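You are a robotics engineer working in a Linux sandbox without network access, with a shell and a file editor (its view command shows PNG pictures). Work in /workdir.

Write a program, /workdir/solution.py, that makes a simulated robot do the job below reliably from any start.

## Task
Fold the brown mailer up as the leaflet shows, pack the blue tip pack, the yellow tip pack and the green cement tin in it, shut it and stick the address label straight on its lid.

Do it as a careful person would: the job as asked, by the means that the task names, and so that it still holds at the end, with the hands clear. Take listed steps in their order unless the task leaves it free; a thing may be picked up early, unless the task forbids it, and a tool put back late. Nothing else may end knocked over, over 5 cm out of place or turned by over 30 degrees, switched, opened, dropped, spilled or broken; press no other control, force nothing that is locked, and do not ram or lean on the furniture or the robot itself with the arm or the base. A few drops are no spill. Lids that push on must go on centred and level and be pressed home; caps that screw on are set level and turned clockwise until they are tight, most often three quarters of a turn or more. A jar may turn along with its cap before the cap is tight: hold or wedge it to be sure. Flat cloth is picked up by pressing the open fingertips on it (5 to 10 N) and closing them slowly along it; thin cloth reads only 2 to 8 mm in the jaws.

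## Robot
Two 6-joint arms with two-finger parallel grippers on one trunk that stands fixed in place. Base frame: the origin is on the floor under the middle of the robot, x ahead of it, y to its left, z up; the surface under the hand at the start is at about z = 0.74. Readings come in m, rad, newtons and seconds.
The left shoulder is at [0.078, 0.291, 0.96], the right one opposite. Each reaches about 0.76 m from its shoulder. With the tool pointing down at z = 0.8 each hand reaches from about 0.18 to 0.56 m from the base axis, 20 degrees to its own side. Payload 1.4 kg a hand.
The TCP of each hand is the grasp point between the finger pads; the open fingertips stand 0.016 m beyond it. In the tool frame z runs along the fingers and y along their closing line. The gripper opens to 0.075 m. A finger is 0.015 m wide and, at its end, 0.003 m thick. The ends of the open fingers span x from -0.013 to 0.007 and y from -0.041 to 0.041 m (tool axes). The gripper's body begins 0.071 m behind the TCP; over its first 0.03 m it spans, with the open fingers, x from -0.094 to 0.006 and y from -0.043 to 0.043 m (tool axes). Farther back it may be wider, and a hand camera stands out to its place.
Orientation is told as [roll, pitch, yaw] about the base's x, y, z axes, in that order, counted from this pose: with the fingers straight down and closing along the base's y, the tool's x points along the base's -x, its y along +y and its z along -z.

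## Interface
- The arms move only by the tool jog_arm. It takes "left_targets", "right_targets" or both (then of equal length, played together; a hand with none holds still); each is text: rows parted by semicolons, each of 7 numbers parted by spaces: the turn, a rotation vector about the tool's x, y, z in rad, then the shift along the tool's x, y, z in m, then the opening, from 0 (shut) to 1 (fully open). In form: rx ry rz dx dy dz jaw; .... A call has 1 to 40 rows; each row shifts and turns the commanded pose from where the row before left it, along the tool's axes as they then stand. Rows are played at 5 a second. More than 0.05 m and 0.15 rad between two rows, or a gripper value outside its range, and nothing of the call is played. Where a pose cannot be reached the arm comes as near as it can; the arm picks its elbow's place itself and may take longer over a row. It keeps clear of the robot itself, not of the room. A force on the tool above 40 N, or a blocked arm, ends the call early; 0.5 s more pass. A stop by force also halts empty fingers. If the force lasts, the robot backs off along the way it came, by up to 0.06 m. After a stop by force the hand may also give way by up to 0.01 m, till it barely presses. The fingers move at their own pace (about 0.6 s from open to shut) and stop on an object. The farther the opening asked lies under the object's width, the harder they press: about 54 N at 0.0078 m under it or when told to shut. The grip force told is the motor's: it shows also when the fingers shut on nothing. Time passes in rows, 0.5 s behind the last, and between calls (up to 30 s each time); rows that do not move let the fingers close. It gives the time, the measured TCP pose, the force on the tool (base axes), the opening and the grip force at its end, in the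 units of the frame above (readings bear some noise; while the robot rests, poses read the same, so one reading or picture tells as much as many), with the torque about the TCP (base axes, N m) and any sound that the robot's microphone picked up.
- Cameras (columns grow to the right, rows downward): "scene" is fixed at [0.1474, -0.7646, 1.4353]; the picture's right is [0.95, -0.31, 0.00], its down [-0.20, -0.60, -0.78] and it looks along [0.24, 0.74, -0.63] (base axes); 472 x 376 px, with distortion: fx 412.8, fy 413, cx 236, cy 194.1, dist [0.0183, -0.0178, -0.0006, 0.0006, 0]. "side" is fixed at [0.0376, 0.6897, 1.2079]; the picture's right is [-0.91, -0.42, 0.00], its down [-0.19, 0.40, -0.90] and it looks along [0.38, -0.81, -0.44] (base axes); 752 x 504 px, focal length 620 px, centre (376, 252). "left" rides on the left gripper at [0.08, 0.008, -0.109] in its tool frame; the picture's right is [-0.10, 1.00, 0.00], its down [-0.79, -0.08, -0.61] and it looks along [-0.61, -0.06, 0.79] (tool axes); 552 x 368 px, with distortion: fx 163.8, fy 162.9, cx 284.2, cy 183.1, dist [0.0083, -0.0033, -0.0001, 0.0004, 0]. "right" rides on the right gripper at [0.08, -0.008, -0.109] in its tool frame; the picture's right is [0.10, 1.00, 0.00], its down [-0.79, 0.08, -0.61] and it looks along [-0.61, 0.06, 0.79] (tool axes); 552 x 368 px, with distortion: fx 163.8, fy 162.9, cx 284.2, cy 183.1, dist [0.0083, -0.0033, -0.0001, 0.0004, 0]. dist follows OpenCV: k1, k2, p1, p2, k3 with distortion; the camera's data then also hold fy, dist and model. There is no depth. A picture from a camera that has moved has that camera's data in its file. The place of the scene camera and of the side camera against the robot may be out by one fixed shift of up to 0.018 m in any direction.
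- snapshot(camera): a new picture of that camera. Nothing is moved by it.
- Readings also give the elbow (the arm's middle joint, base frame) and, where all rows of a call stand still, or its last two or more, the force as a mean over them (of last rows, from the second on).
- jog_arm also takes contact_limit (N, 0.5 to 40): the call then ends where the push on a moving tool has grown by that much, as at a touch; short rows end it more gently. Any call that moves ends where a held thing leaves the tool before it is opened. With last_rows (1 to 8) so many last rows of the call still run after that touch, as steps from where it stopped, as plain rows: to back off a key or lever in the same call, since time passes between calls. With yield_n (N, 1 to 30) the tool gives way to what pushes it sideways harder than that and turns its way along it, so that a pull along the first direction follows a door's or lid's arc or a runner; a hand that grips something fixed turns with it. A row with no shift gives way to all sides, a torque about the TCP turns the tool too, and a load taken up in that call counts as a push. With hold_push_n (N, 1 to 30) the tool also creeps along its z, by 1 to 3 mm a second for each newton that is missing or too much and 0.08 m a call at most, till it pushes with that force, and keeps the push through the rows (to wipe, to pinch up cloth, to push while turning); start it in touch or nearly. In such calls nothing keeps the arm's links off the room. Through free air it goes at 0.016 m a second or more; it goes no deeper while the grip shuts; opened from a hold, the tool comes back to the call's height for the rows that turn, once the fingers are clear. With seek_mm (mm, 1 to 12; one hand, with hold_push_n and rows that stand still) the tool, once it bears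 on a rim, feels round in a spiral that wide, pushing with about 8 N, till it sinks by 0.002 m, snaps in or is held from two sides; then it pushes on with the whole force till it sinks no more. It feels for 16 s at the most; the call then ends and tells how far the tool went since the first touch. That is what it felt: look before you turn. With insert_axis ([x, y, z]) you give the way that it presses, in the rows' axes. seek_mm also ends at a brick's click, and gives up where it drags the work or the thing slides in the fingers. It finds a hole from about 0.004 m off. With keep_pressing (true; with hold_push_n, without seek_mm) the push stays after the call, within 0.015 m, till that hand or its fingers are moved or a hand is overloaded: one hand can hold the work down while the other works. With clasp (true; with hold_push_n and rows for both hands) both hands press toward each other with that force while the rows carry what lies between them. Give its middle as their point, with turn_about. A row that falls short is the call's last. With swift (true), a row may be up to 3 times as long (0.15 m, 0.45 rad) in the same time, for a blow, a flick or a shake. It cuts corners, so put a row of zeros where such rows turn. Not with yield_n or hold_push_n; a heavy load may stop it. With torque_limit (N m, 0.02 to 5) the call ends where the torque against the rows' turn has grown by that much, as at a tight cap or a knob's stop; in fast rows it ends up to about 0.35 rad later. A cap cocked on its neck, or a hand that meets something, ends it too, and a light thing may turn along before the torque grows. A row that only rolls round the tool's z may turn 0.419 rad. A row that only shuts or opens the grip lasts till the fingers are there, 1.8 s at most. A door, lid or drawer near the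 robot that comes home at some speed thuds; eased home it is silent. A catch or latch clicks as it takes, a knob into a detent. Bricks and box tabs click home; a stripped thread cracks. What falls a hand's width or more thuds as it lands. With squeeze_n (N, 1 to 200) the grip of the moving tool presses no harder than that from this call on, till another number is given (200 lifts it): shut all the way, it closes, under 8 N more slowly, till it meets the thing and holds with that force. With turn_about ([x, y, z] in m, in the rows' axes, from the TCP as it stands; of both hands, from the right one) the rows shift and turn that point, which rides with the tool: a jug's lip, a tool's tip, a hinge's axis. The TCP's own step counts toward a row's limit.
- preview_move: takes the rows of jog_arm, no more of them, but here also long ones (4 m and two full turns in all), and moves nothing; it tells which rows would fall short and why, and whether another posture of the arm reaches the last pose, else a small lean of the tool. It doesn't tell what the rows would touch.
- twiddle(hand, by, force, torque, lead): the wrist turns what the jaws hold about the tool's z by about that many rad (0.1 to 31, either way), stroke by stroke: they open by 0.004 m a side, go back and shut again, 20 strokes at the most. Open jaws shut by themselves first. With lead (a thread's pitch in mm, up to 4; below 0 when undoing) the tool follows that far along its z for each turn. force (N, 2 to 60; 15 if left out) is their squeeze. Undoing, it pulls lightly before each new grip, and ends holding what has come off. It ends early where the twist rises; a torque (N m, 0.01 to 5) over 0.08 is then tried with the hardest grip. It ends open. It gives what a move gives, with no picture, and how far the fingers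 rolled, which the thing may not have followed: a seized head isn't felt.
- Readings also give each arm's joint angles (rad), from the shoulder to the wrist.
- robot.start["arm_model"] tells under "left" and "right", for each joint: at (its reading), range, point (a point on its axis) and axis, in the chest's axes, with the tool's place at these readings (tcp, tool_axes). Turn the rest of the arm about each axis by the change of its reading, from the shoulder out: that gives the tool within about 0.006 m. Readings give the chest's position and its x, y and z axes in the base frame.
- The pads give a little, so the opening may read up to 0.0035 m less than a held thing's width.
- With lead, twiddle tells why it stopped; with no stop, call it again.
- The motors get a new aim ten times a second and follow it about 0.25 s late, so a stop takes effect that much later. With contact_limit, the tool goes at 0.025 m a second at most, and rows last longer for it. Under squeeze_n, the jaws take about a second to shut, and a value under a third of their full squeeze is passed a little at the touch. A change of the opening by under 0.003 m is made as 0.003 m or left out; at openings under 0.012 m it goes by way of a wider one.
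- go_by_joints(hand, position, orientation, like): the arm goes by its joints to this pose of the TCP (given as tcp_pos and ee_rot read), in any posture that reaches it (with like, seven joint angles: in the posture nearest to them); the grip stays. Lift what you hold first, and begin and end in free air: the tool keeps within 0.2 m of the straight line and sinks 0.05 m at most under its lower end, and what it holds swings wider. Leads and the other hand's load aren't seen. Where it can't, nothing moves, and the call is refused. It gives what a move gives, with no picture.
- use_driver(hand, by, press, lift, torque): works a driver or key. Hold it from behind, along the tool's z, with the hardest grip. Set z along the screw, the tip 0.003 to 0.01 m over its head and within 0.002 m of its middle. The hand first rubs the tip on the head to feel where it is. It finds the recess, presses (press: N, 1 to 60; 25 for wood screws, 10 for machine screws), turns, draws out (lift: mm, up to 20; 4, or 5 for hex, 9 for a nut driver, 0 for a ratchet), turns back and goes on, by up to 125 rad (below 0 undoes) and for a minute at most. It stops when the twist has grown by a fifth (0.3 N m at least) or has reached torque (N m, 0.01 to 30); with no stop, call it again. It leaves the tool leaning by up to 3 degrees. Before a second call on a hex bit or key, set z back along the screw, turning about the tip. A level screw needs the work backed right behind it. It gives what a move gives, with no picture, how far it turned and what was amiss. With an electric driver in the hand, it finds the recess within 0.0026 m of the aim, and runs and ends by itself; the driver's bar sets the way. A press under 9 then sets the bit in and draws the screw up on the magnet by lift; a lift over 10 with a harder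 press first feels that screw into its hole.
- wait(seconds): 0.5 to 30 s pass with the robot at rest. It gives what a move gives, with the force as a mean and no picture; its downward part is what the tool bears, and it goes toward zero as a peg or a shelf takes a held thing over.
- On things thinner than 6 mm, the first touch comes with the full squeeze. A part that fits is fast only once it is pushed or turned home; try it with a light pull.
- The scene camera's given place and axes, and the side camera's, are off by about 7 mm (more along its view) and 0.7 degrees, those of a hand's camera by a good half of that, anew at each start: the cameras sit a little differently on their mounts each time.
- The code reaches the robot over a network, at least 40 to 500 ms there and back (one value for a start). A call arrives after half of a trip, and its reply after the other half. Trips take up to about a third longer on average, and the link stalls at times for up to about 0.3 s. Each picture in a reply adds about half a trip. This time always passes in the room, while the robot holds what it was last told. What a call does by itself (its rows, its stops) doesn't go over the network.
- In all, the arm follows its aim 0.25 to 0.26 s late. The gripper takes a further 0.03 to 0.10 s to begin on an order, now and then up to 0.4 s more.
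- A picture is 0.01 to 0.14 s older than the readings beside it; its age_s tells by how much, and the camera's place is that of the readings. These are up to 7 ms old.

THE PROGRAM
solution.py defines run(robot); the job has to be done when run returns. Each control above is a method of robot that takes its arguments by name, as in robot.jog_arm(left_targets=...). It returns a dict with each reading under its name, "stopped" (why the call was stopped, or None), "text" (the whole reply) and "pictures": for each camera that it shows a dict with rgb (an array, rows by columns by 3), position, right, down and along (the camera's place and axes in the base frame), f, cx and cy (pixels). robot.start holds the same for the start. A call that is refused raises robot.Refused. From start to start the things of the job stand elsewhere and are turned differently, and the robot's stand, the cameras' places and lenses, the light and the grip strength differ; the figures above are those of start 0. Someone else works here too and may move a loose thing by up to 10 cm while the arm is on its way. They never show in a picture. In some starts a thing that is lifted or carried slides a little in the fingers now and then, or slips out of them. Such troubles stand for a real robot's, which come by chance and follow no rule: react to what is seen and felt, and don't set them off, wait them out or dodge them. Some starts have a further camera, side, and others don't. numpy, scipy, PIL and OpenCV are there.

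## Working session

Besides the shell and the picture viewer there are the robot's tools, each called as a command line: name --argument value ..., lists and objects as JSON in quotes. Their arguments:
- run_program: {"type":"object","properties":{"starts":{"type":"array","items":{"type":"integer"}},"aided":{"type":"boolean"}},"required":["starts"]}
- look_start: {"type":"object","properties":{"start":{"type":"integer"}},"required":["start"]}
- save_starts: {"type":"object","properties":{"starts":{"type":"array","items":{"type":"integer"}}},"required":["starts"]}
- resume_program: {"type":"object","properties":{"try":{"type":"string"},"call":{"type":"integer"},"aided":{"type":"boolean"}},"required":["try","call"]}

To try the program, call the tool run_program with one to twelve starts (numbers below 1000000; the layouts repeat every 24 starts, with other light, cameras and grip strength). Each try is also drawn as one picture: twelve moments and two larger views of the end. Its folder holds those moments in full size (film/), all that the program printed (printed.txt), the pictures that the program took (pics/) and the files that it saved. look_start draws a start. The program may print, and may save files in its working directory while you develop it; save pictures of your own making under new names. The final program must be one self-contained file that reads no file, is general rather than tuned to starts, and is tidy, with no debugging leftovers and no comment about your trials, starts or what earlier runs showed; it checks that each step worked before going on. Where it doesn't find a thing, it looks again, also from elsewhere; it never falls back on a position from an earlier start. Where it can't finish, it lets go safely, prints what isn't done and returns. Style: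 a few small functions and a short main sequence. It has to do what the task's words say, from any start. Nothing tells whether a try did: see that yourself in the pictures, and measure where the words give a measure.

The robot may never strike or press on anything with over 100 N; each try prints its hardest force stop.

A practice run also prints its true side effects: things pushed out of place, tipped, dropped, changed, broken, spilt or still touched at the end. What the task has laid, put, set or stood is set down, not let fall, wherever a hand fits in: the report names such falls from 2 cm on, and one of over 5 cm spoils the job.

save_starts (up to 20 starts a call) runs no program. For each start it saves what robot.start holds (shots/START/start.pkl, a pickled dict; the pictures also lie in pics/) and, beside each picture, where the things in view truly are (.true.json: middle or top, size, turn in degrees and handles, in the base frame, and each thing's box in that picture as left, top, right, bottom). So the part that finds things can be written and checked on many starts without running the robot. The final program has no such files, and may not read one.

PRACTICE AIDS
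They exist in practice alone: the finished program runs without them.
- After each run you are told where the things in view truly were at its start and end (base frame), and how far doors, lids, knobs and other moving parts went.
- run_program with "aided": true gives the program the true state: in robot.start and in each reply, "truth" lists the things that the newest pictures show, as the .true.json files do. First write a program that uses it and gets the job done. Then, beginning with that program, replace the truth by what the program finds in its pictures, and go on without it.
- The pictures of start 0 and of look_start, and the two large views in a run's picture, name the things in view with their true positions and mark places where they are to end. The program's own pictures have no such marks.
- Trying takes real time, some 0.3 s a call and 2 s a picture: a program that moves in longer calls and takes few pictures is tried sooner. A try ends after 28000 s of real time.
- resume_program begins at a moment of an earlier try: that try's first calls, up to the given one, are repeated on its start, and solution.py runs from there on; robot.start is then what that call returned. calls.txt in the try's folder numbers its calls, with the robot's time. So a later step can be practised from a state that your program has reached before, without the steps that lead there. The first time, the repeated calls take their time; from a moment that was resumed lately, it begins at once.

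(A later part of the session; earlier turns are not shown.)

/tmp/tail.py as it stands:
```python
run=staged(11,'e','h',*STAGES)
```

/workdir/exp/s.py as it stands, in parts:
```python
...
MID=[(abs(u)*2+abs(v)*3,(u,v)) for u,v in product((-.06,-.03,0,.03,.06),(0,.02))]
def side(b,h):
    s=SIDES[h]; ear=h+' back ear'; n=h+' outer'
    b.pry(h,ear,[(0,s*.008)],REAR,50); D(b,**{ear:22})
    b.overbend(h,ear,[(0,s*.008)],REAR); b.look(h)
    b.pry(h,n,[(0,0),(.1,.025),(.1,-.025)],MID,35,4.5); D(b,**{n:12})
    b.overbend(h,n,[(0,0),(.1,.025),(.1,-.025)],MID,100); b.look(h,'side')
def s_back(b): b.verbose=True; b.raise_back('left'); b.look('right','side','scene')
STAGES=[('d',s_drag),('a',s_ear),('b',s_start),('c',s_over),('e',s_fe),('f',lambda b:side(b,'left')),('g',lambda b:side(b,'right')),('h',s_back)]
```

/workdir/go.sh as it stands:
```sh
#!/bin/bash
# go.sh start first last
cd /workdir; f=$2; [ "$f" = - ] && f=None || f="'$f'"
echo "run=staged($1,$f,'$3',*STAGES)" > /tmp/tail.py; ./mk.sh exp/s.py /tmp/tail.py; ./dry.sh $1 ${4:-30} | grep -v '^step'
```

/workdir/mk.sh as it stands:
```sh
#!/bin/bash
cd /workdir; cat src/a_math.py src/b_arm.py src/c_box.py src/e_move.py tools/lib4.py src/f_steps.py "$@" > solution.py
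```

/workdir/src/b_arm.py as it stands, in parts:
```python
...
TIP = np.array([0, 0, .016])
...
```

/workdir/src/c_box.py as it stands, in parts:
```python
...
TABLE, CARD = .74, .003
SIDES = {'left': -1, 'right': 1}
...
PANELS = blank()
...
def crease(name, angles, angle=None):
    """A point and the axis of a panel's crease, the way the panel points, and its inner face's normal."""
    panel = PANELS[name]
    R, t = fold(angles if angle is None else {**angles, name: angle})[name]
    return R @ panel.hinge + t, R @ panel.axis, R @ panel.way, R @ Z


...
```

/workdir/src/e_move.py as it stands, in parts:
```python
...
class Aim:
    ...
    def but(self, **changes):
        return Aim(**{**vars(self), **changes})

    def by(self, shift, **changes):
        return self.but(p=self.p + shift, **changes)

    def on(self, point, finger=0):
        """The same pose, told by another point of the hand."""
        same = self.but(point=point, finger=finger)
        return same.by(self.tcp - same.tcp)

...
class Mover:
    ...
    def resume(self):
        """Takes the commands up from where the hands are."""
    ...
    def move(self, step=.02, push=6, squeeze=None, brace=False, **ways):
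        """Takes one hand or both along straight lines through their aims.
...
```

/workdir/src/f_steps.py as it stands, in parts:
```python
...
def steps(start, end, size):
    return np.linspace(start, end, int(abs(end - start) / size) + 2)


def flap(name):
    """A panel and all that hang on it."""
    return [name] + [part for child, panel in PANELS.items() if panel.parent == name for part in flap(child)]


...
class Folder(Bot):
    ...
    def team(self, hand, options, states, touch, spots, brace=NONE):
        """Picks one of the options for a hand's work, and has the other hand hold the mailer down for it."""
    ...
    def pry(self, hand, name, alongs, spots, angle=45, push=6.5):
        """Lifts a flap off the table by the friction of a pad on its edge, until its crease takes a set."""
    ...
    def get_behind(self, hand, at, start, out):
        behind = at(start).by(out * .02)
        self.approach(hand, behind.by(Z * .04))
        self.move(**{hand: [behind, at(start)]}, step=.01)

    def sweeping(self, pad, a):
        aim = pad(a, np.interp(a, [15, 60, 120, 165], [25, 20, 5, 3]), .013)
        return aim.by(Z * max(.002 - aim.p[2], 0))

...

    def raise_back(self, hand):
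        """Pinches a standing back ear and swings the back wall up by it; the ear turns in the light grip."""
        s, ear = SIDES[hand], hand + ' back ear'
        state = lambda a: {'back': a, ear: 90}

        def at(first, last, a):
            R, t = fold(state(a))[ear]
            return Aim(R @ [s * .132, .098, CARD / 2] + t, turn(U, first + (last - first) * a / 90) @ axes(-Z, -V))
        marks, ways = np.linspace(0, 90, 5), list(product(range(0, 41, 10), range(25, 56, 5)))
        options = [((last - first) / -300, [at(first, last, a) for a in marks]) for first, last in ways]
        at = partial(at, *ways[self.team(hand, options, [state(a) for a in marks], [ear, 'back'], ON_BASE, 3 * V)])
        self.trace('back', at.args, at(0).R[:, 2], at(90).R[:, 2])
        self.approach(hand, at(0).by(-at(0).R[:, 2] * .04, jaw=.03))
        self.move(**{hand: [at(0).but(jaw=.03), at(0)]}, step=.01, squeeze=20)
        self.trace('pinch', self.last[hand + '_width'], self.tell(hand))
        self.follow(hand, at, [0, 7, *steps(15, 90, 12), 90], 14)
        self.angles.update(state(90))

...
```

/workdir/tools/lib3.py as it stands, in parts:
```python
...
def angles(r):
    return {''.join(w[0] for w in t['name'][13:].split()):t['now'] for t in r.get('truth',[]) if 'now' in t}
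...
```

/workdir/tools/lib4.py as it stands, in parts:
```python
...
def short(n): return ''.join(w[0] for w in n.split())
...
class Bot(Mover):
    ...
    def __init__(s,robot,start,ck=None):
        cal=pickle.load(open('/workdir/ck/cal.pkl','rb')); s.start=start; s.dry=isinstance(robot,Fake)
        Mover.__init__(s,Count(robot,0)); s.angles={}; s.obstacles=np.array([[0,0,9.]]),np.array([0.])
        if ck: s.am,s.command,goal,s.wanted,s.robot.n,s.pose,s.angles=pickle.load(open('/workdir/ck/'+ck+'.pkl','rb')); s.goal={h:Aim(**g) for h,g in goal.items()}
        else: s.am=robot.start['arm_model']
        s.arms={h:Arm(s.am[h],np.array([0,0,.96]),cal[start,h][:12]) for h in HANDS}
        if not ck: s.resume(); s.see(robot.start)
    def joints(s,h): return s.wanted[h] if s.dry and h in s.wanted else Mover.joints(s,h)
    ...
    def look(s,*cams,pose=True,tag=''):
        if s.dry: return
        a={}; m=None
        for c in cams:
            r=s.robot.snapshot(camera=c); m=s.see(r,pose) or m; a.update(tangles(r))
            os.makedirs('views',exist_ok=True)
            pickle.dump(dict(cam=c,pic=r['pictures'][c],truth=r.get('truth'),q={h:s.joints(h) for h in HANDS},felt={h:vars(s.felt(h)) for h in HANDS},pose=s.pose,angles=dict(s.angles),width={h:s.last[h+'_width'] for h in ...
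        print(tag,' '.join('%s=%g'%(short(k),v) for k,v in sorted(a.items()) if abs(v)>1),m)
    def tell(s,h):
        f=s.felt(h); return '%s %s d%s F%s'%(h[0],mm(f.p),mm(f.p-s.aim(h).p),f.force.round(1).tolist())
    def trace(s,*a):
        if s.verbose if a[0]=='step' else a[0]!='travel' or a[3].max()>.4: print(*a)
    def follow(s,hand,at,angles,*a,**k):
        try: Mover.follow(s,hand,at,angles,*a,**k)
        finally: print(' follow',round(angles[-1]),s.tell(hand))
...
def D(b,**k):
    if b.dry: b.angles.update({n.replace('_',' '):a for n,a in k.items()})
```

resume_program --try "runs/061_start11" --call 185 --aided true

```text
start 11: the program ran to its end; ended at 403 s after 29 calls; force stops 0; side effects: parcel is still touched; parcel right inner is still touched; picture: runs/062_start11/film.png
truly, at the start (base frame, m): brown mailer middle [0.421, -0.001, 0.741], turned -98.0 degrees; blue tip pack middle [0.369, 0.274, 0.749], turned -116.0 degrees; brown mailer inside top [0.425, -0.001, 0.743], turned -98.0 degrees; yellow tip pack middle [0.551, 0.285, 0.749], turned 166.0 degrees; green cement tin middle [0.632, 0.184, 0.748], turned 66.0 degrees; address label middle [0.54, -0.367, 0.815], turned -99.0 degrees; brown mailer right front ear middle [0.313, -0.107, 0.741], turned to -0.0 degrees (shut 90.0, open 0.0); brown mailer right outer wall middle [0.402, -0.135, 0.741], turned to -0.0 degrees (shut 90.0, open 0.0); brown mailer right wall top middle [0.396, -0.174, 0.741], turned to 0.0 degrees (shut 90.0, open 0.0); brown mailer right inner wall middle [0.391, -0.213, 0.741], turned to 0.0 degrees (shut 90.0, open 0.0); brown mailer front wall middle [0.329, 0.012, 0.741], turned to -0.0 degrees (shut 90.0, open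 0.0); brown mailer right back ear middle [0.495, -0.133, 0.741], turned to 0.0 degrees (shut 90.0, open 0.0); brown mailer back wall middle [0.513, -0.014, 0.741], turned to -0.0 degrees (shut 90.0, open 0.0); brown mailer left front ear middle [0.347, 0.131, 0.741], turned to -0.0 degrees (shut 90.0, open 0.0); brown mailer right lid wing middle [0.587, -0.139, 0.741], turned to 0.0 degrees (shut 90.0, open 0.0); brown mailer left outer wall middle [0.439, 0.133, 0.741], turned to -0.0 degrees (shut 90.0, open 0.0)
truly, at the end (base frame, m): brown mailer middle [0.422, 0.002, 0.741], turned -91.0 degrees; blue tip pack middle [0.362, 0.277, 0.749], turned -122.0 degrees; brown mailer inside top [0.426, 0.002, 0.743], turned -91.0 degrees; yellow tip pack middle [0.551, 0.285, 0.749], turned 166.0 degrees; green cement tin middle [0.632, 0.184, 0.748], turned 66.0 degrees; address label middle [0.54, -0.367, 0.815], turned -99.0 degrees; brown mailer right inner wall middle [0.418, -0.182, 0.792], turned to 15.7 degrees (shut 90.0, open 0.0); brown mailer front wall middle [0.355, 0.003, 0.776], turned to 73.6 degrees (shut 90.0, open 0.0); brown mailer left front ear middle [0.381, 0.101, 0.782], turned to 81.9 degrees (shut 90.0, open 0.0); brown mailer right wall top middle [0.419, -0.171, 0.754], turned to 50.6 degrees (shut 90.0, open 0.0); brown mailer right outer wall middle [0.419, -0.133, 0.746], turned to 7.8 degrees (shut 90.0, open 0.0); brown mailer right front ear middle [0.378, -0.095, 0.782], turned to 82.6 degrees (shut 90.0, open 0.0); brown mailer back wall middle [0.515, 0.0, 0.741], turned to -0.0 degrees (shut 90.0, open 0.0); brown mailer left outer wall middle [0.424, 0.137, 0.742], turned to 1.2 degrees (shut 90.0, open 0.0); brown mailer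 left back ear middle [0.515, 0.094, 0.767], turned to 92.5 degrees (shut 90.0, open 0.0); brown mailer right back ear middle [0.512, -0.094, 0.767], turned to 91.5 degrees (shut 90.0, open 0.0)
truly, parts that move: brown mailer right front ear turns from 90 (shut) to 0 (open) degrees: -0 at the start, -0 to 82.6 on the way, 82.6 at the end; brown mailer right outer wall turns from 90 (shut) to 0 (open) degrees: -0 at the start, -0 to 7.8 on the way, 7.8 at the end; brown mailer right wall top turns from 90 (shut) to 0 (open) degrees: 0 at the start, 0 to 50.6 on the way, 50.6 at the end; brown mailer right inner wall turns from 90 (shut) to 0 (open) degrees: 0 at the start, -1.6 to 16.1 on the way, 15.7 at the end; brown mailer front wall turns from 90 (shut) to 0 (open) degrees: -0 at the start, -0 to 73.7 on the way, 73.6 at the end; brown mailer right back ear turns from 90 (shut) to 0 (open) degrees: 0 at the start, 0 to 172 on the way, 91.5 at the end; brown mailer back wall turns from 90 (shut) to 0 (open) degrees: -0 at the start, -0 to -0 on the way, -0 at the end; brown mailer left front ear turns from 90 (shut) to 0 (open) degrees: -0 at the start, -0 to 82 on the way, 81.9 at the end
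r [256, -2, -1] d[1, -2, -1] F[0.1, 0.1, -2.5]
r [249, -2, 0] d[-1, -2, 1] F[-2.4, 0.2, -1.5]
r [249, -2, 0] d[-1, -2, 0] F[-4.3, 0.1, -10.1]
r [249, -1, 2] d[-1, -1, -3] F[-3.9, 0.0, 1.4] f=73.6 lbe=92.5 lfe=81.9 lo=1.2 rfe=82.6 rt=2 ([0.422, 0.002, 0.741], -91.0, 0)
r [248, -2, 13] d[-1, -2, -2] F[-3.9, 0.1, 1.4] f=73.6 lbe=92.5 lfe=81.9 lo=1.2 rfe=82.6 ri=2.3 ro=1.3 rt=5 ([0.422, 0.002, 0.741], -91.0, 0)
r [245, -2, 30] d[-2, -2, -1] F[-4.0, 0.2, 0.5] f=73.6 lbe=92.5 lfe=81.9 lo=1.2 rfe=82.6 ri=7 ro=3.3 rt=9.8 ([0.422, 0.002, 0.741], -91.0, 0)
r [239, -1, 46] d[-4, -1, 0] F[-4.0, 0.1, 0.2] f=73.6 lbe=92.5 lfe=81.9 lo=1.2 rfe=82.6 ri=11.1 ro=5.6 rt=14 ([0.422, 0.002, 0.741], -91.0, 0)
r [214, -1, 65] d[-22, -1, -1] F[-1.3, 0.4, -0.4] f=73.6 lbe=92.5 lfe=81.9 lo=1.2 rbe=91.5 rfe=82.6 ri=-1.6 rt=2 ([0.422, 0.002, 0.741], -91.0, 0)
r [257, 0, 0] d[2, 0, 0] F[-0.3, -0.2, -2.5]
r [249, 0, 0] d[-1, 0, 0] F[-2.5, -0.1, -1.1]
r [249, 0, 0] d[-1, 0, 1] F[-6.2, 0.0, -10.2]
r [249, -1, 4] d[-1, -1, -1] F[-6.0, -0.0, 0.7] f=73.6 lbe=92.5 lfe=81.9 lo=1.2 rfe=82.6 rt=4.1 ([0.422, 0.002, 0.741], -91.0, 0)
r [247, -1, 15] d[-2, -1, 0] F[-5.9, 0.0, 0.2] f=73.6 lbe=92.5 lfe=81.9 lo=1.2 rfe=82.6 ri=4.6 rt=8.5 ([0.422, 0.002, 0.741], -91.0, 0)
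r [241, -1, 33] d[-6, -1, 1] F[-5.6, 0.2, -0.7] f=73.6 lbe=92.5 lfe=81.9 lo=1.2 rfe=82.6 ri=11.7 rt=15.7 ([0.422, 0.002, 0.741], -91.0, 0)
r [232, -1, 47] d[-11, -1, 1] F[-4.5, 0.4, -1.3] f=73.6 lbe=92.5 lfe=81.9 lo=1.2 rfe=82.6 ri=15.4 rt=25.9 ([0.422, 0.002, 0.741], -91.0, 0)
r [211, 0, 65] d[-24, 0, -1] F[-2.4, 0.4, -1.2] f=73.6 lbe=92.5 lfe=81.9 lo=1.2 rbe=91.5 rfe=82.6 ri=16.1 rt=44.6 ([0.422, 0.002, 0.741], -91.0, 0)
r [195, -1, 81] d[-28, -1, -7] F[-1.1, 0.5, -0.1] f=73.6 lbe=92.5 lfe=81.9 lo=1.2 rbe=91.5 rfe=82.6 ri=15.7 ro=7.8 rt=50.6 ([0.422, 0.002, 0.741], -91.0, 0)
```

```bash
cd /workdir
python3 - <<'E'
s=open('src/f_steps.py').read()
s=s.replace("    def raise_back(",'''    def start_side(self, hand, spots):
        """Pushes a raised inner wall upright, pinches it and lifts the outer wall by it."""
        s, top, outer = SIDES[hand], hand + ' top', hand + ' outer'
        start = sum(self.angles[hand + part] for part in (' outer', ' top', ' inner'))
        state = lambda a, b: {outer: a, top: b - a, hand + ' inner': 0}

        def lifted(pad, a, upright=90):
            hinge = crease(top, {outer: a})[0]
            return pad(upright, 90 - upright, .018, CARD).on(TIP).by(hinge - PANELS[top].hinge, jaw=0)
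        pads = [(cost, partial(pad_on, top, {}, *pad.args[2:])) for cost, pad in self.pads(top, [(0, 0)], 3)]
        options = [(cost, [self.sweeping(pad, start), lifted(pad, 0), lifted(pad, 88)]) for cost, pad in pads]
        pad = pads[self.team(hand, options, [state(0, start), state(0, 90), state(88, 90)], flap(outer), spots, 3 * s * U)][1]
        self.trace('side', pad.args[2:])
        self.get_behind(hand, partial(self.sweeping, pad), start, s * U)
        self.follow(hand, partial(self.sweeping, pad), steps(start, 88, 16))
        self.move(**{hand: [lifted(pad, 5).but(jaw=.015), lifted(pad, 5)]}, step=.01, squeeze=200, brace=True)
        self.trace('pinch', self.last[hand + '_width'], self.tell(hand)); self.look(hand, pose=False)
        self.follow(hand, partial(lifted, pad), steps(5, 88, 14)); self.look(hand, pose=False)
        end = lifted(pad, 50, 70)
        self.move(**{hand: [lifted(pad, 70, 80), end, end.but(jaw=.05), end.by(-end.R[:, 2] * .04, jaw=.05)]}, brace=True)
        self.angles.update(state(44, 55))

    def raise_back(''')
open('src/f_steps.py','w').write(s)
s=open('exp/s.py').read()
a=s.index("    b.pry(h,n,"); c=s.index("def s_back")
s=s[:a]+"""def flap_up(b,h):
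    b.pry(h,h+' top',[(0,0),(.1,.025),(.1,-.025)],MID,55); D(b,**{h+' top':22})
    b.start_side(h,MID); b.look(h,'side')
"""+s[c:]
s=s.replace("('h',s_back)]","('i',lambda b:flap_up(b,'right')),('j',lambda b:flap_up(b,'left')),('h',s_back)]")
open('exp/s.py','w').write(s)
s=open('tools/lib4.py').read()
s=s.replace("print(tag,' '.join('%s=%g'%(short(k),v) for k,v in sorted(a.items()) if abs(v)>1),m)","""old=getattr(s,'shown',{}); ch={k:v for k,v in a.items() if abs(v-old.get(k,0))>1.5}; s.shown={**old,**ch}
        print(tag,' '.join('%s=%g'%(short(k),v) for k,v in sorted(ch.items())),m if m!=getattr(s,'m',0) else ''); s.m=m""")
s=s.replace("        if not ck: s.resume()","        s.shown=dict(s.angles)\n        if not ck: s.resume()")
open('tools/lib4.py','w').write(s)
E
./go.sh 11 g h 100
```

```text
team right [-30, 20, 3] -22 [ 0.4 -0.3 -0.9] [0.134 0.095 0.062 0.017] [0.403 0.025 0.209 0.029] -0.027 -0.034
pry right top (0.025, 1, 36)
FAILED the right hand cannot reach
```

```bash
cd /workdir && ls -la src tools exp && cat go.sh mk.sh dry.sh
```

```text
exp:
total 144
drwxr-xr-x  2 agent agent 4096 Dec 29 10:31 .
drwxr-xr-x 11 agent agent 4096 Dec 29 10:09 ..
-rw-r--r--  1 agent agent  950 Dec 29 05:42 e1.py
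-rw-r--r--  1 agent agent 1601 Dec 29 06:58 e10.py
-rw-r--r--  1 agent agent 1092 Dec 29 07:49 e11.py
-rw-r--r--  1 agent agent 1653 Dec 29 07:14 e12.py
-rw-r--r--  1 agent agent 1197 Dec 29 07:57 e13.py
-rw-r--r--  1 agent agent  899 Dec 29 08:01 e14.py
-rw-r--r--  1 agent agent  840 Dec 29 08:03 e15.py
-rw-r--r--  1 agent agent 1292 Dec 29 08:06 e16.py
-rw-r--r--  1 agent agent 1272 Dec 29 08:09 e17.py
-rw-r--r--  1 agent agent 1335 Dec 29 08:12 e18.py
-rw-r--r--  1 agent agent 1618 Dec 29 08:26 e19.py
-rw-r--r--  1 agent agent  768 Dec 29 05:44 e2.py
-rw-r--r--  1 agent agent 1578 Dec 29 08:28 e20.py
-rw-r--r--  1 agent agent 1431 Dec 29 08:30 e21.py
-rw-r--r--  1 agent agent 1131 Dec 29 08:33 e22.py
-rw-r--r--  1 agent agent  554 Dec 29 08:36 e23.py
-rw-r--r--  1 agent agent 1697 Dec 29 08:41 e24.py
-rw-r--r--  1 agent agent  819 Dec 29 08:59 e25.py
-rw-r--r--  1 agent agent  619 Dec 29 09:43 e26.py
-rw-r--r--  1 agent agent 1730 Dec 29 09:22 e27.py
-rw-r--r--  1 agent agent 1060 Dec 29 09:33 e28.py
-rw-r--r--  1 agent agent 1909 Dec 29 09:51 e29.py
-rw-r--r--  1 agent agent  711 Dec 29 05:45 e3.py
-rw-r--r--  1 agent agent  577 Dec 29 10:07 e30.py
-rw-r--r--  1 agent agent 1031 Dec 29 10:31 e31.py
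-rw-r--r--  1 agent agent 1314 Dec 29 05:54 e4.py
-rw-r--r--  1 agent agent  796 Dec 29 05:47 e5.py
-rw-r--r--  1 agent agent 1024 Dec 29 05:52 e6.py
-rw-r--r--  1 agent agent  857 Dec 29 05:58 e7.py
-rw-r--r--  1 agent agent 1386 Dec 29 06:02 e8.py
-rw-r--r--  1 agent agent 1362 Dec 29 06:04 e9.py
-rw-r--r--  1 agent agent 1698 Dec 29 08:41 prim.py
-rw-r--r--  1 agent agent  960 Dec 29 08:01 ratchet.py
-rw-r--r--  1 agent agent 1403 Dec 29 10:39 s.py

src:
total 56
drwxr-xr-x  2 agent agent  4096 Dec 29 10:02 .
drwxr-xr-x 11 agent agent  4096 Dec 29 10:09 ..
-rw-r--r--  1 agent agent   963 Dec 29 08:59 a_math.py
-rw-r--r--  1 agent agent  7418 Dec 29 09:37 b_arm.py
-rw-r--r--  1 agent agent  3668 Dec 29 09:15 c_box.py
-rw-r--r--  1 agent agent 12710 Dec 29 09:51 e_move.py
-rw-r--r--  1 agent agent 15043 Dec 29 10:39 f_steps.py

tools:
total 132
drwxr-xr-x  2 agent agent 4096 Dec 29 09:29 .
drwxr-xr-x 11 agent agent 4096 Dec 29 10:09 ..
-rw-r--r--  1 agent agent 1314 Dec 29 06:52 avg.py
-rw-r--r--  1 agent agent 2405 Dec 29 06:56 ba.py
-rw-r--r--  1 agent agent 1019 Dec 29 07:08 body.py
-rw-r--r--  1 agent agent  807 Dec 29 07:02 cal11.py
-rw-r--r--  1 agent agent  386 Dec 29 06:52 cam.py
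-rw-r--r--  1 agent agent 2590 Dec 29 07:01 errm.py
-rw-r--r--  1 agent agent 1314 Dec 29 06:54 errm2.py
-rw-r--r--  1 agent agent  294 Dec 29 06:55 errm3.py
-rw-r--r--  1 agent agent 1879 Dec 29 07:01 errm4.py
-rw-r--r--  1 agent agent 1584 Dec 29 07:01 errm5.py
-rw-r--r--  1 agent agent 5062 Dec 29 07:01 fit1.py
-rw-r--r--  1 agent agent 1027 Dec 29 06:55 g1.py
-rw-r--r--  1 agent agent 2545 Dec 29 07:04 g2.py
-rw-r--r--  1 agent agent 1603 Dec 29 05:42 kin.py
-rw-r--r--  1 agent agent 1676 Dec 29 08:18 layouts.py
-rw-r--r--  1 agent agent 3363 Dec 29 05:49 lib0.py
-rw-r--r--  1 agent agent 3852 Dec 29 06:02 lib1.py
-rw-r--r--  1 agent agent 6375 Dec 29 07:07 lib2.py
-rw-r--r--  1 agent agent 7828 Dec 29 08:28 lib3.py
-rw-r--r--  1 agent agent 4408 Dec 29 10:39 lib4.py
-rw-r--r--  1 agent agent  672 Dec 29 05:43 mont.py
-rw-r--r--  1 agent agent 1147 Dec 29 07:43 pr.py
-rw-r--r--  1 agent agent 2051 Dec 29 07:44 pr2.py
-rw-r--r--  1 agent agent 1175 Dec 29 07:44 pr3.py
-rw-r--r--  1 agent agent 1268 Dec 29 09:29 pr4.py
-rw-r--r--  1 agent agent  489 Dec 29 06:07 rect.py
-rw-r--r--  1 agent agent  835 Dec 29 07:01 trk.py
#!/bin/bash
# go.sh start first last
cd /workdir; f=$2; [ "$f" = - ] && f=None || f="'$f'"
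echo "run=staged($1,$f,'$3',*STAGES)" > /tmp/tail.py; ./mk.sh exp/s.py /tmp/tail.py; ./dry.sh $1 ${4:-30} | grep -v '^step'
#!/bin/bash
cd /workdir; cat src/a_math.py src/b_arm.py src/c_box.py src/e_move.py tools/lib4.py src/f_steps.py "$@" > solution.py
#!/bin/bash
cd /workdir; python3 -c "
exec(compile(open('solution.py').read(),'solution.py','exec'))
run(Fake(${1:-11}))" 2>&1 | grep -v '^ ' | cut -c1-200 | tail -${2:-12}
```

```bash
cd /workdir && cat src/a_math.py src/b_arm.py src/c_box.py
```

```text
from collections import namedtuple
from functools import partial
from itertools import product

import cv2
import numpy as np
from scipy.ndimage import map_coordinates
from scipy.spatial.transform import Rotation

U, V, Z = np.eye(3)
HANDS = ('left', 'right')
rad, deg, norm = np.radians, np.degrees, np.linalg.norm


def unit(v):
    v = np.asarray(v, float)
    return v / np.maximum(np.linalg.norm(v, axis=-1, keepdims=True), 1e-12)


def dot(a, b):
    return (a * b).sum(-1)


def apply(R, v):
    return np.einsum('...ij,...j->...i', R, v)


def exp(v):
    return Rotation.from_rotvec(v).as_matrix()


def log(R):
    return Rotation.from_matrix(R).as_rotvec()


def turn(axis, degrees):
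    return exp(unit(axis) * rad(degrees))


def axes(z, x):
    """Tool axes with the fingers along z and the camera side as near to x as can be."""
    z = unit(z)
    x = unit(x - z * dot(z, np.asarray(x))[..., None])
    return np.stack([x, np.cross(z, x), z], -1)


# ---------------------------------------------------------------- the arms

JOINTS = [0, 1, 3, 4, 5, 6]
GAIN = np.array([80, 80, 80, 10, 10, 10.])
LAG = np.array([.148, .148, .148, .162, .162, .162])
FRICTION = np.array([2.5, 4.5, 4, 3, 2.5, 4]) * 1e-3
SAG = rad([.05, .05, .02, .29, .6, 0])
SHOULDER, UPPER, FORE, CRANK, DROP = .02, .264, .2523, .2404, .074
WRIST = np.array([-.044, 0, -.1663])
TIP = np.array([0, 0, .016])
OPEN = .075


def balls_along(a, b, r, n):
    return [(*p, r) for p in np.linspace(a, b, n)]


def hand_balls():
    """Spheres that fill the shut hand, in tool axes, and the way each one goes as the jaws open."""
    finger = [(-.003, .0015, .013, .003), (.003, .0015, .013, .003), (.002, .002, .005, .004), (-.008, .002, .005, .004)]
    finger += balls_along((.001, .003, -.005), (-.018, .003, -.005), .005, 3)
    finger += balls_along((-.001, .005, -.018), (-.029, .005, -.018), .007, 3)
    finger += balls_along((-.005, .009, -.036), (-.048, .009, -.038), .011, 4)
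    finger += balls_along((-.009, .015, -.058), (-.08, .015, -.058), .015, 4)
    body = [b for y in (-.03, 0, .03) for b in balls_along((-.012, y, -.078), (-.076, y, -.078), .018, 3)]
    body += balls_along((-.044, 0, -.105), (-.044, 0, -.166), .031, 3)
    body += balls_along((0, 0, -.125), (.055, 0, -.125), .01, 4) + [(.085, 0, -.117, .02)]
    balls = np.vstack([finger, np.array(finger) * [1, -1, 1, 1], body])
    return balls, np.repeat([.5, -.5, 0], [len(finger), len(finger), len(body)])


HAND, SPREAD = hand_balls()


class Arm:
    """Closed-form kinematics. error holds six joint offsets, then the mount's shift and turn."""

    def __init__(self, model, chest, error):
        self.side = np.sign(model['point'][0][1])
        self.foot = np.array([*model['point'][0][:2], model['point'][1][2]]) + chest
        self.low, self.high = np.array(model['range'])[JOINTS].T
        self.error = error

    def chain(self, q):
        """TCP, tool axes, joint points and joint axes of the nominal arm."""
        q = np.moveaxis(np.asarray(q), -1, 0)[..., None]
        out = U * np.cos(q[0]) - V * self.side * np.sin(q[0])
        across = np.cross(Z, out)
        way = lambda angle: out * np.sin(angle) + Z * np.cos(angle)
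        pitch = q[1] + q[2] + q[3]
        shoulder = self.foot + SHOULDER * out
        elbow = shoulder + UPPER * way(q[1])
        knuckle = elbow + FORE * way(q[1] + q[2] - CRANK)
        wrist = knuckle + DROP * way(pitch)
        swing = way(pitch - np.pi / 2)
        z = way(pitch) * np.sin(q[4]) - across * self.side * np.cos(q[4])
        x = -swing * np.cos(q[5]) + np.cross(z, swing) * self.side * np.sin(q[5])
        R = np.stack([x, np.cross(z, x), z], -1)
        points = np.stack([self.foot + 0 * out, shoulder, elbow, knuckle, wrist, wrist], -2)
        spins = np.stack([0 * out - Z * self.side, across, across, across, swing * self.side, -z * self.side], -2)
        return wrist - R @ WRIST, R, points, spins

    def joints(self, tcp, R):
        """Nominal joint angles for a pose; out of reach, the elbow's angle is below its range."""
        wrist = tcp + R @ WRIST - self.foot
        out = unit(wrist * [1, 1, 0])
        z = R[..., 2]
        pitch = np.arctan2(-dot(z, out), -z[..., 2]) + np.pi
        r = dot(wrist, out) - SHOULDER - DROP * np.sin(pitch)
        h = wrist[..., 2] - DROP * np.cos(pitch)
        c = (r * r + h * h - UPPER ** 2 - FORE ** 2) / (2 * UPPER * FORE)
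        bend = np.arccos(np.clip(c, -1, 1))
        q1 = np.arctan2(r, h) - np.arctan2(FORE * np.sin(bend), UPPER + FORE * np.cos(bend))
        swing = -out * np.cos(pitch)[..., None] + Z * np.sin(pitch)[..., None]
        return np.stack([-self.side * np.arctan2(out[..., 1], out[..., 0]), q1,
                         bend + CRANK - 10 * np.maximum(c - 1, 0), pitch - q1 - bend - CRANK,
                         np.arccos(np.clip(-self.side * dot(z, np.cross(Z, out)), -1, 1)),
                         np.arctan2(self.side * dot(R[..., 0], np.cross(z, swing)), -dot(R[..., 0], swing))], -1)

    def slack(self, q):
        """How far the joints are from their ends and from a stretched elbow."""
        return np.minimum(np.minimum(q - self.low, self.high - q).min(-1), q[..., 2] - CRANK - .15)

    def effort(self, q, force, point=TIP):
        """Joint torques that put a force on the work at a point of the tool."""
        tcp, R, points, spins = self.chain(q)
        return dot(np.cross(spins, (tcp + apply(R, point))[..., None, :] - points), np.asarray(force)[..., None, :])

    def sag(self, q, effort=0):
        """How far the links stand from their readings, by offsets and under load."""
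        tcp, R, points, spins = self.chain(q)
        middles = np.stack([points[..., 1:3, :].mean(-2), points[..., 2:4, :].mean(-2), points[..., 4, :],
                            tcp + R @ [-.03, 0, -.09]], -2)
        borne = np.array([[12, 10, 8, 8], [12, 10, 8, 8], [0, 10, 8, 8], [0, 0, 8, 8], [0, 0, 0, 8], [0, 0, 0, 8]])
        load = dot(np.cross(borne @ middles - borne.sum(1)[:, None] * points, -Z), spins) - effort
        return self.error[:6] + SAG * load + np.tanh(load / .1) * [0, 0, 0, .0024, 0, 0]

    def true(self, q, effort=0):
        """The chain as it truly stands at these readings."""
        tcp, R, points, spins = self.chain(q + self.sag(q, effort))
        B = exp(self.error[9:12])
        place = lambda p: (p - self.foot) @ B.T + self.foot + self.error[6:9]
        return place(tcp), B @ R, place(points), spins @ B.T

    def readings(self, tcp, R, force=np.zeros(3), point=TIP):
        """Readings at which the tool truly has this pose, and the torques for the force."""
        B = exp(self.error[9:12])
        q = self.joints((tcp - self.foot - self.error[6:9]) @ B + self.foot, B.T @ R)
        effort = self.effort(q, force, point)
        return q - self.sag(q, effort), effort

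    def balls(self, q, jaw):
        """Spheres that fill hand and arm: centres and radii."""
        tcp, R, points, spins = self.true(q)
        hand = HAND[:, :3] + SPREAD[:, None] * V * np.asarray(jaw)[..., None, None]
        shoulder, elbow, knuckle, wrist = (points[..., k, :] for k in (1, 2, 3, 4))
        swing, down = spins[..., 4, :] * self.side, unit(wrist - knuckle)
        crook = elbow + np.cross(unit(knuckle - elbow), .045 * spins[..., 2, :]) - .018 * self.side * spins[..., 2, :]
        arm = [wrist - .072 * swing, wrist - .035 * swing, wrist + .035 * swing, wrist + .07 * swing + .022 * down,
               wrist + .07 * swing - .015 * down, knuckle + .015 * down]
        arm += [crook + (knuckle - crook) * k for k in np.linspace(.12, .84, 6)]
        arm += [shoulder + (elbow - shoulder) * k for k in np.linspace(.25, 1, 4)]
        centres = np.concatenate([tcp[..., None, :] + hand @ np.swapaxes(R, -1, -2), np.stack(arm, -2)], -2)
        return centres, np.r_[HAND[:, 3], .032, .032, .032, .028, .028, .05, .068, .066, .056, .049, .046, .042, [.045] * 4]


def bearable(effort):
    """The share of these joint torques that can be asked for before an arm counts as blocked."""
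    return 1 / np.maximum(abs(effort / GAIN / LAG).max(-1), 1)


def gap_between(a, b):
    """Least distance between two sets of spheres."""
    d = dot(a[0], a[0])[..., :, None] + dot(b[0], b[0])[..., None, :] - 2 * a[0] @ np.swapaxes(b[0], -1, -2)
    return (np.sqrt(np.maximum(d, 0)) - a[1][:, None] - b[1]).min((-1, -2))
# ---------------------------------------------------------------- the mailer

TABLE, CARD = .74, .003
SIDES = {'left': -1, 'right': 1}


def mirrored(half):
    return half + [(-u, v) for u, v in half[::-1]]


def blank():
    """Every panel of the flat blank: parent, a point of its crease, the way it points, and its outline."""
    ear = [(.095, .062), (.1478, .062), (.1478, .1118), (.1238, .1254), (.095, .1278)]
    wing = [(.087, .1305), (.095, .1305), (.1211, .145), (.137, .1598), (.1515, .1786), (.1515, .2104), (.087, .2333)]
    panels = {
        'base': (None, (0, .0563), -V, mirrored([(.0982, -.0563), (.0982, .0563)])),
        'front': ('base', (0, -.0563), -V, mirrored([(.095, -.1278), (.095, -.0563)])),
        'back': (None, (0, .0563), V, mirrored([(.095, .0563), (.095, .1298)])),
        'lid': ('back', (0, .1298), V, mirrored([(.087, .1298), (.087, .2388)])),
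        'tuck': ('lid', (0, .2388), V, mirrored([(.083, .2388), (.0828, .2885), (.0784, .2978), (.0684, .3065)]))}
    for side, s in SIDES.items():
        for name, parent, hinge, outline in [
                ('front ear', 'front', (.095, -.095), [(u, -v) for u, v in ear[::-1]]),
                ('back ear', 'back', (.095, .095), ear), ('wing', 'lid', (.087, .185), wing),
                ('outer', 'base', (.0982, 0), [(.0982, -.0582), (.1712, -.0582), (.1712, .0582), (.0982, .0582)]),
                ('top', side + ' outer', (.1712, 0), [(.1712, -.056), (.178, -.0541), (.178, .0541), (.1712, .056)]),
                ('inner', side + ' top', (.178, 0), [(.178, -.0541), (.25, -.051), (.25, .051), (.178, .0541)])]:
            panels[f'{side} {name}'] = (parent, (s * hinge[0], hinge[1]), s * U, [(s * u, v) for u, v in outline[::s]])
    return {name: Panel(*spec) for name, spec in panels.items()}


class Panel:
    def __init__(self, parent, hinge, way, outline):
        self.parent, self.way, self.axis = parent, way, np.cross(way, Z)
        self.hinge = np.array([*hinge, CARD / 2])
        self.outline = np.c_[outline, np.full(len(outline), CARD / 2)]
        self.normals = unit(np.cross(np.roll(self.outline, -1, 0) - self.outline, Z))
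        self.length = dot(self.outline - self.hinge, way).max()

    def reach(self):
        """From the crease straight on to the edge of the blank."""
        return self.length + sum(p.reach() for p in PANELS.values() if PANELS.get(p.parent) is self and p.way @ self.way > .9)


PANELS = blank()


def fold(angles):
    """Turn and shift that carry each panel from the flat blank to its place, for crease angles in degrees."""
    frames = {}
    for name, panel in PANELS.items():
        R, t = frames.get(panel.parent, (np.eye(3), np.zeros(3)))
        T = turn(panel.axis, angles.get(name, 0))
        frames[name] = R @ T, t + R @ (panel.hinge - T @ panel.hinge)
    return frames


def crease(name, angles, angle=None):
    """A point and the axis of a panel's crease, the way the panel points, and its inner face's normal."""
    panel = PANELS[name]
    R, t = fold(angles if angle is None else {**angles, name: angle})[name]
    return R @ panel.hinge + t, R @ panel.axis, R @ panel.way, R @ Z


def card_gaps(centres, radii, angles):
    """Distance of spheres, given in the mailer's frame, from each panel that stands off the table."""
    gaps = {}
    for name, (R, t) in fold(angles).items():
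        panel, p = PANELS[name], (centres - t) @ R
        if (panel.outline @ R[2] + t[2]).max() > 3 * CARD:
            beside = np.maximum((p @ panel.normals.T - dot(panel.outline, panel.normals)).max(-1), 0)
            gaps[name] = np.hypot(beside, p[..., 2] - CARD / 2) - radii - CARD / 2
    return gaps
```

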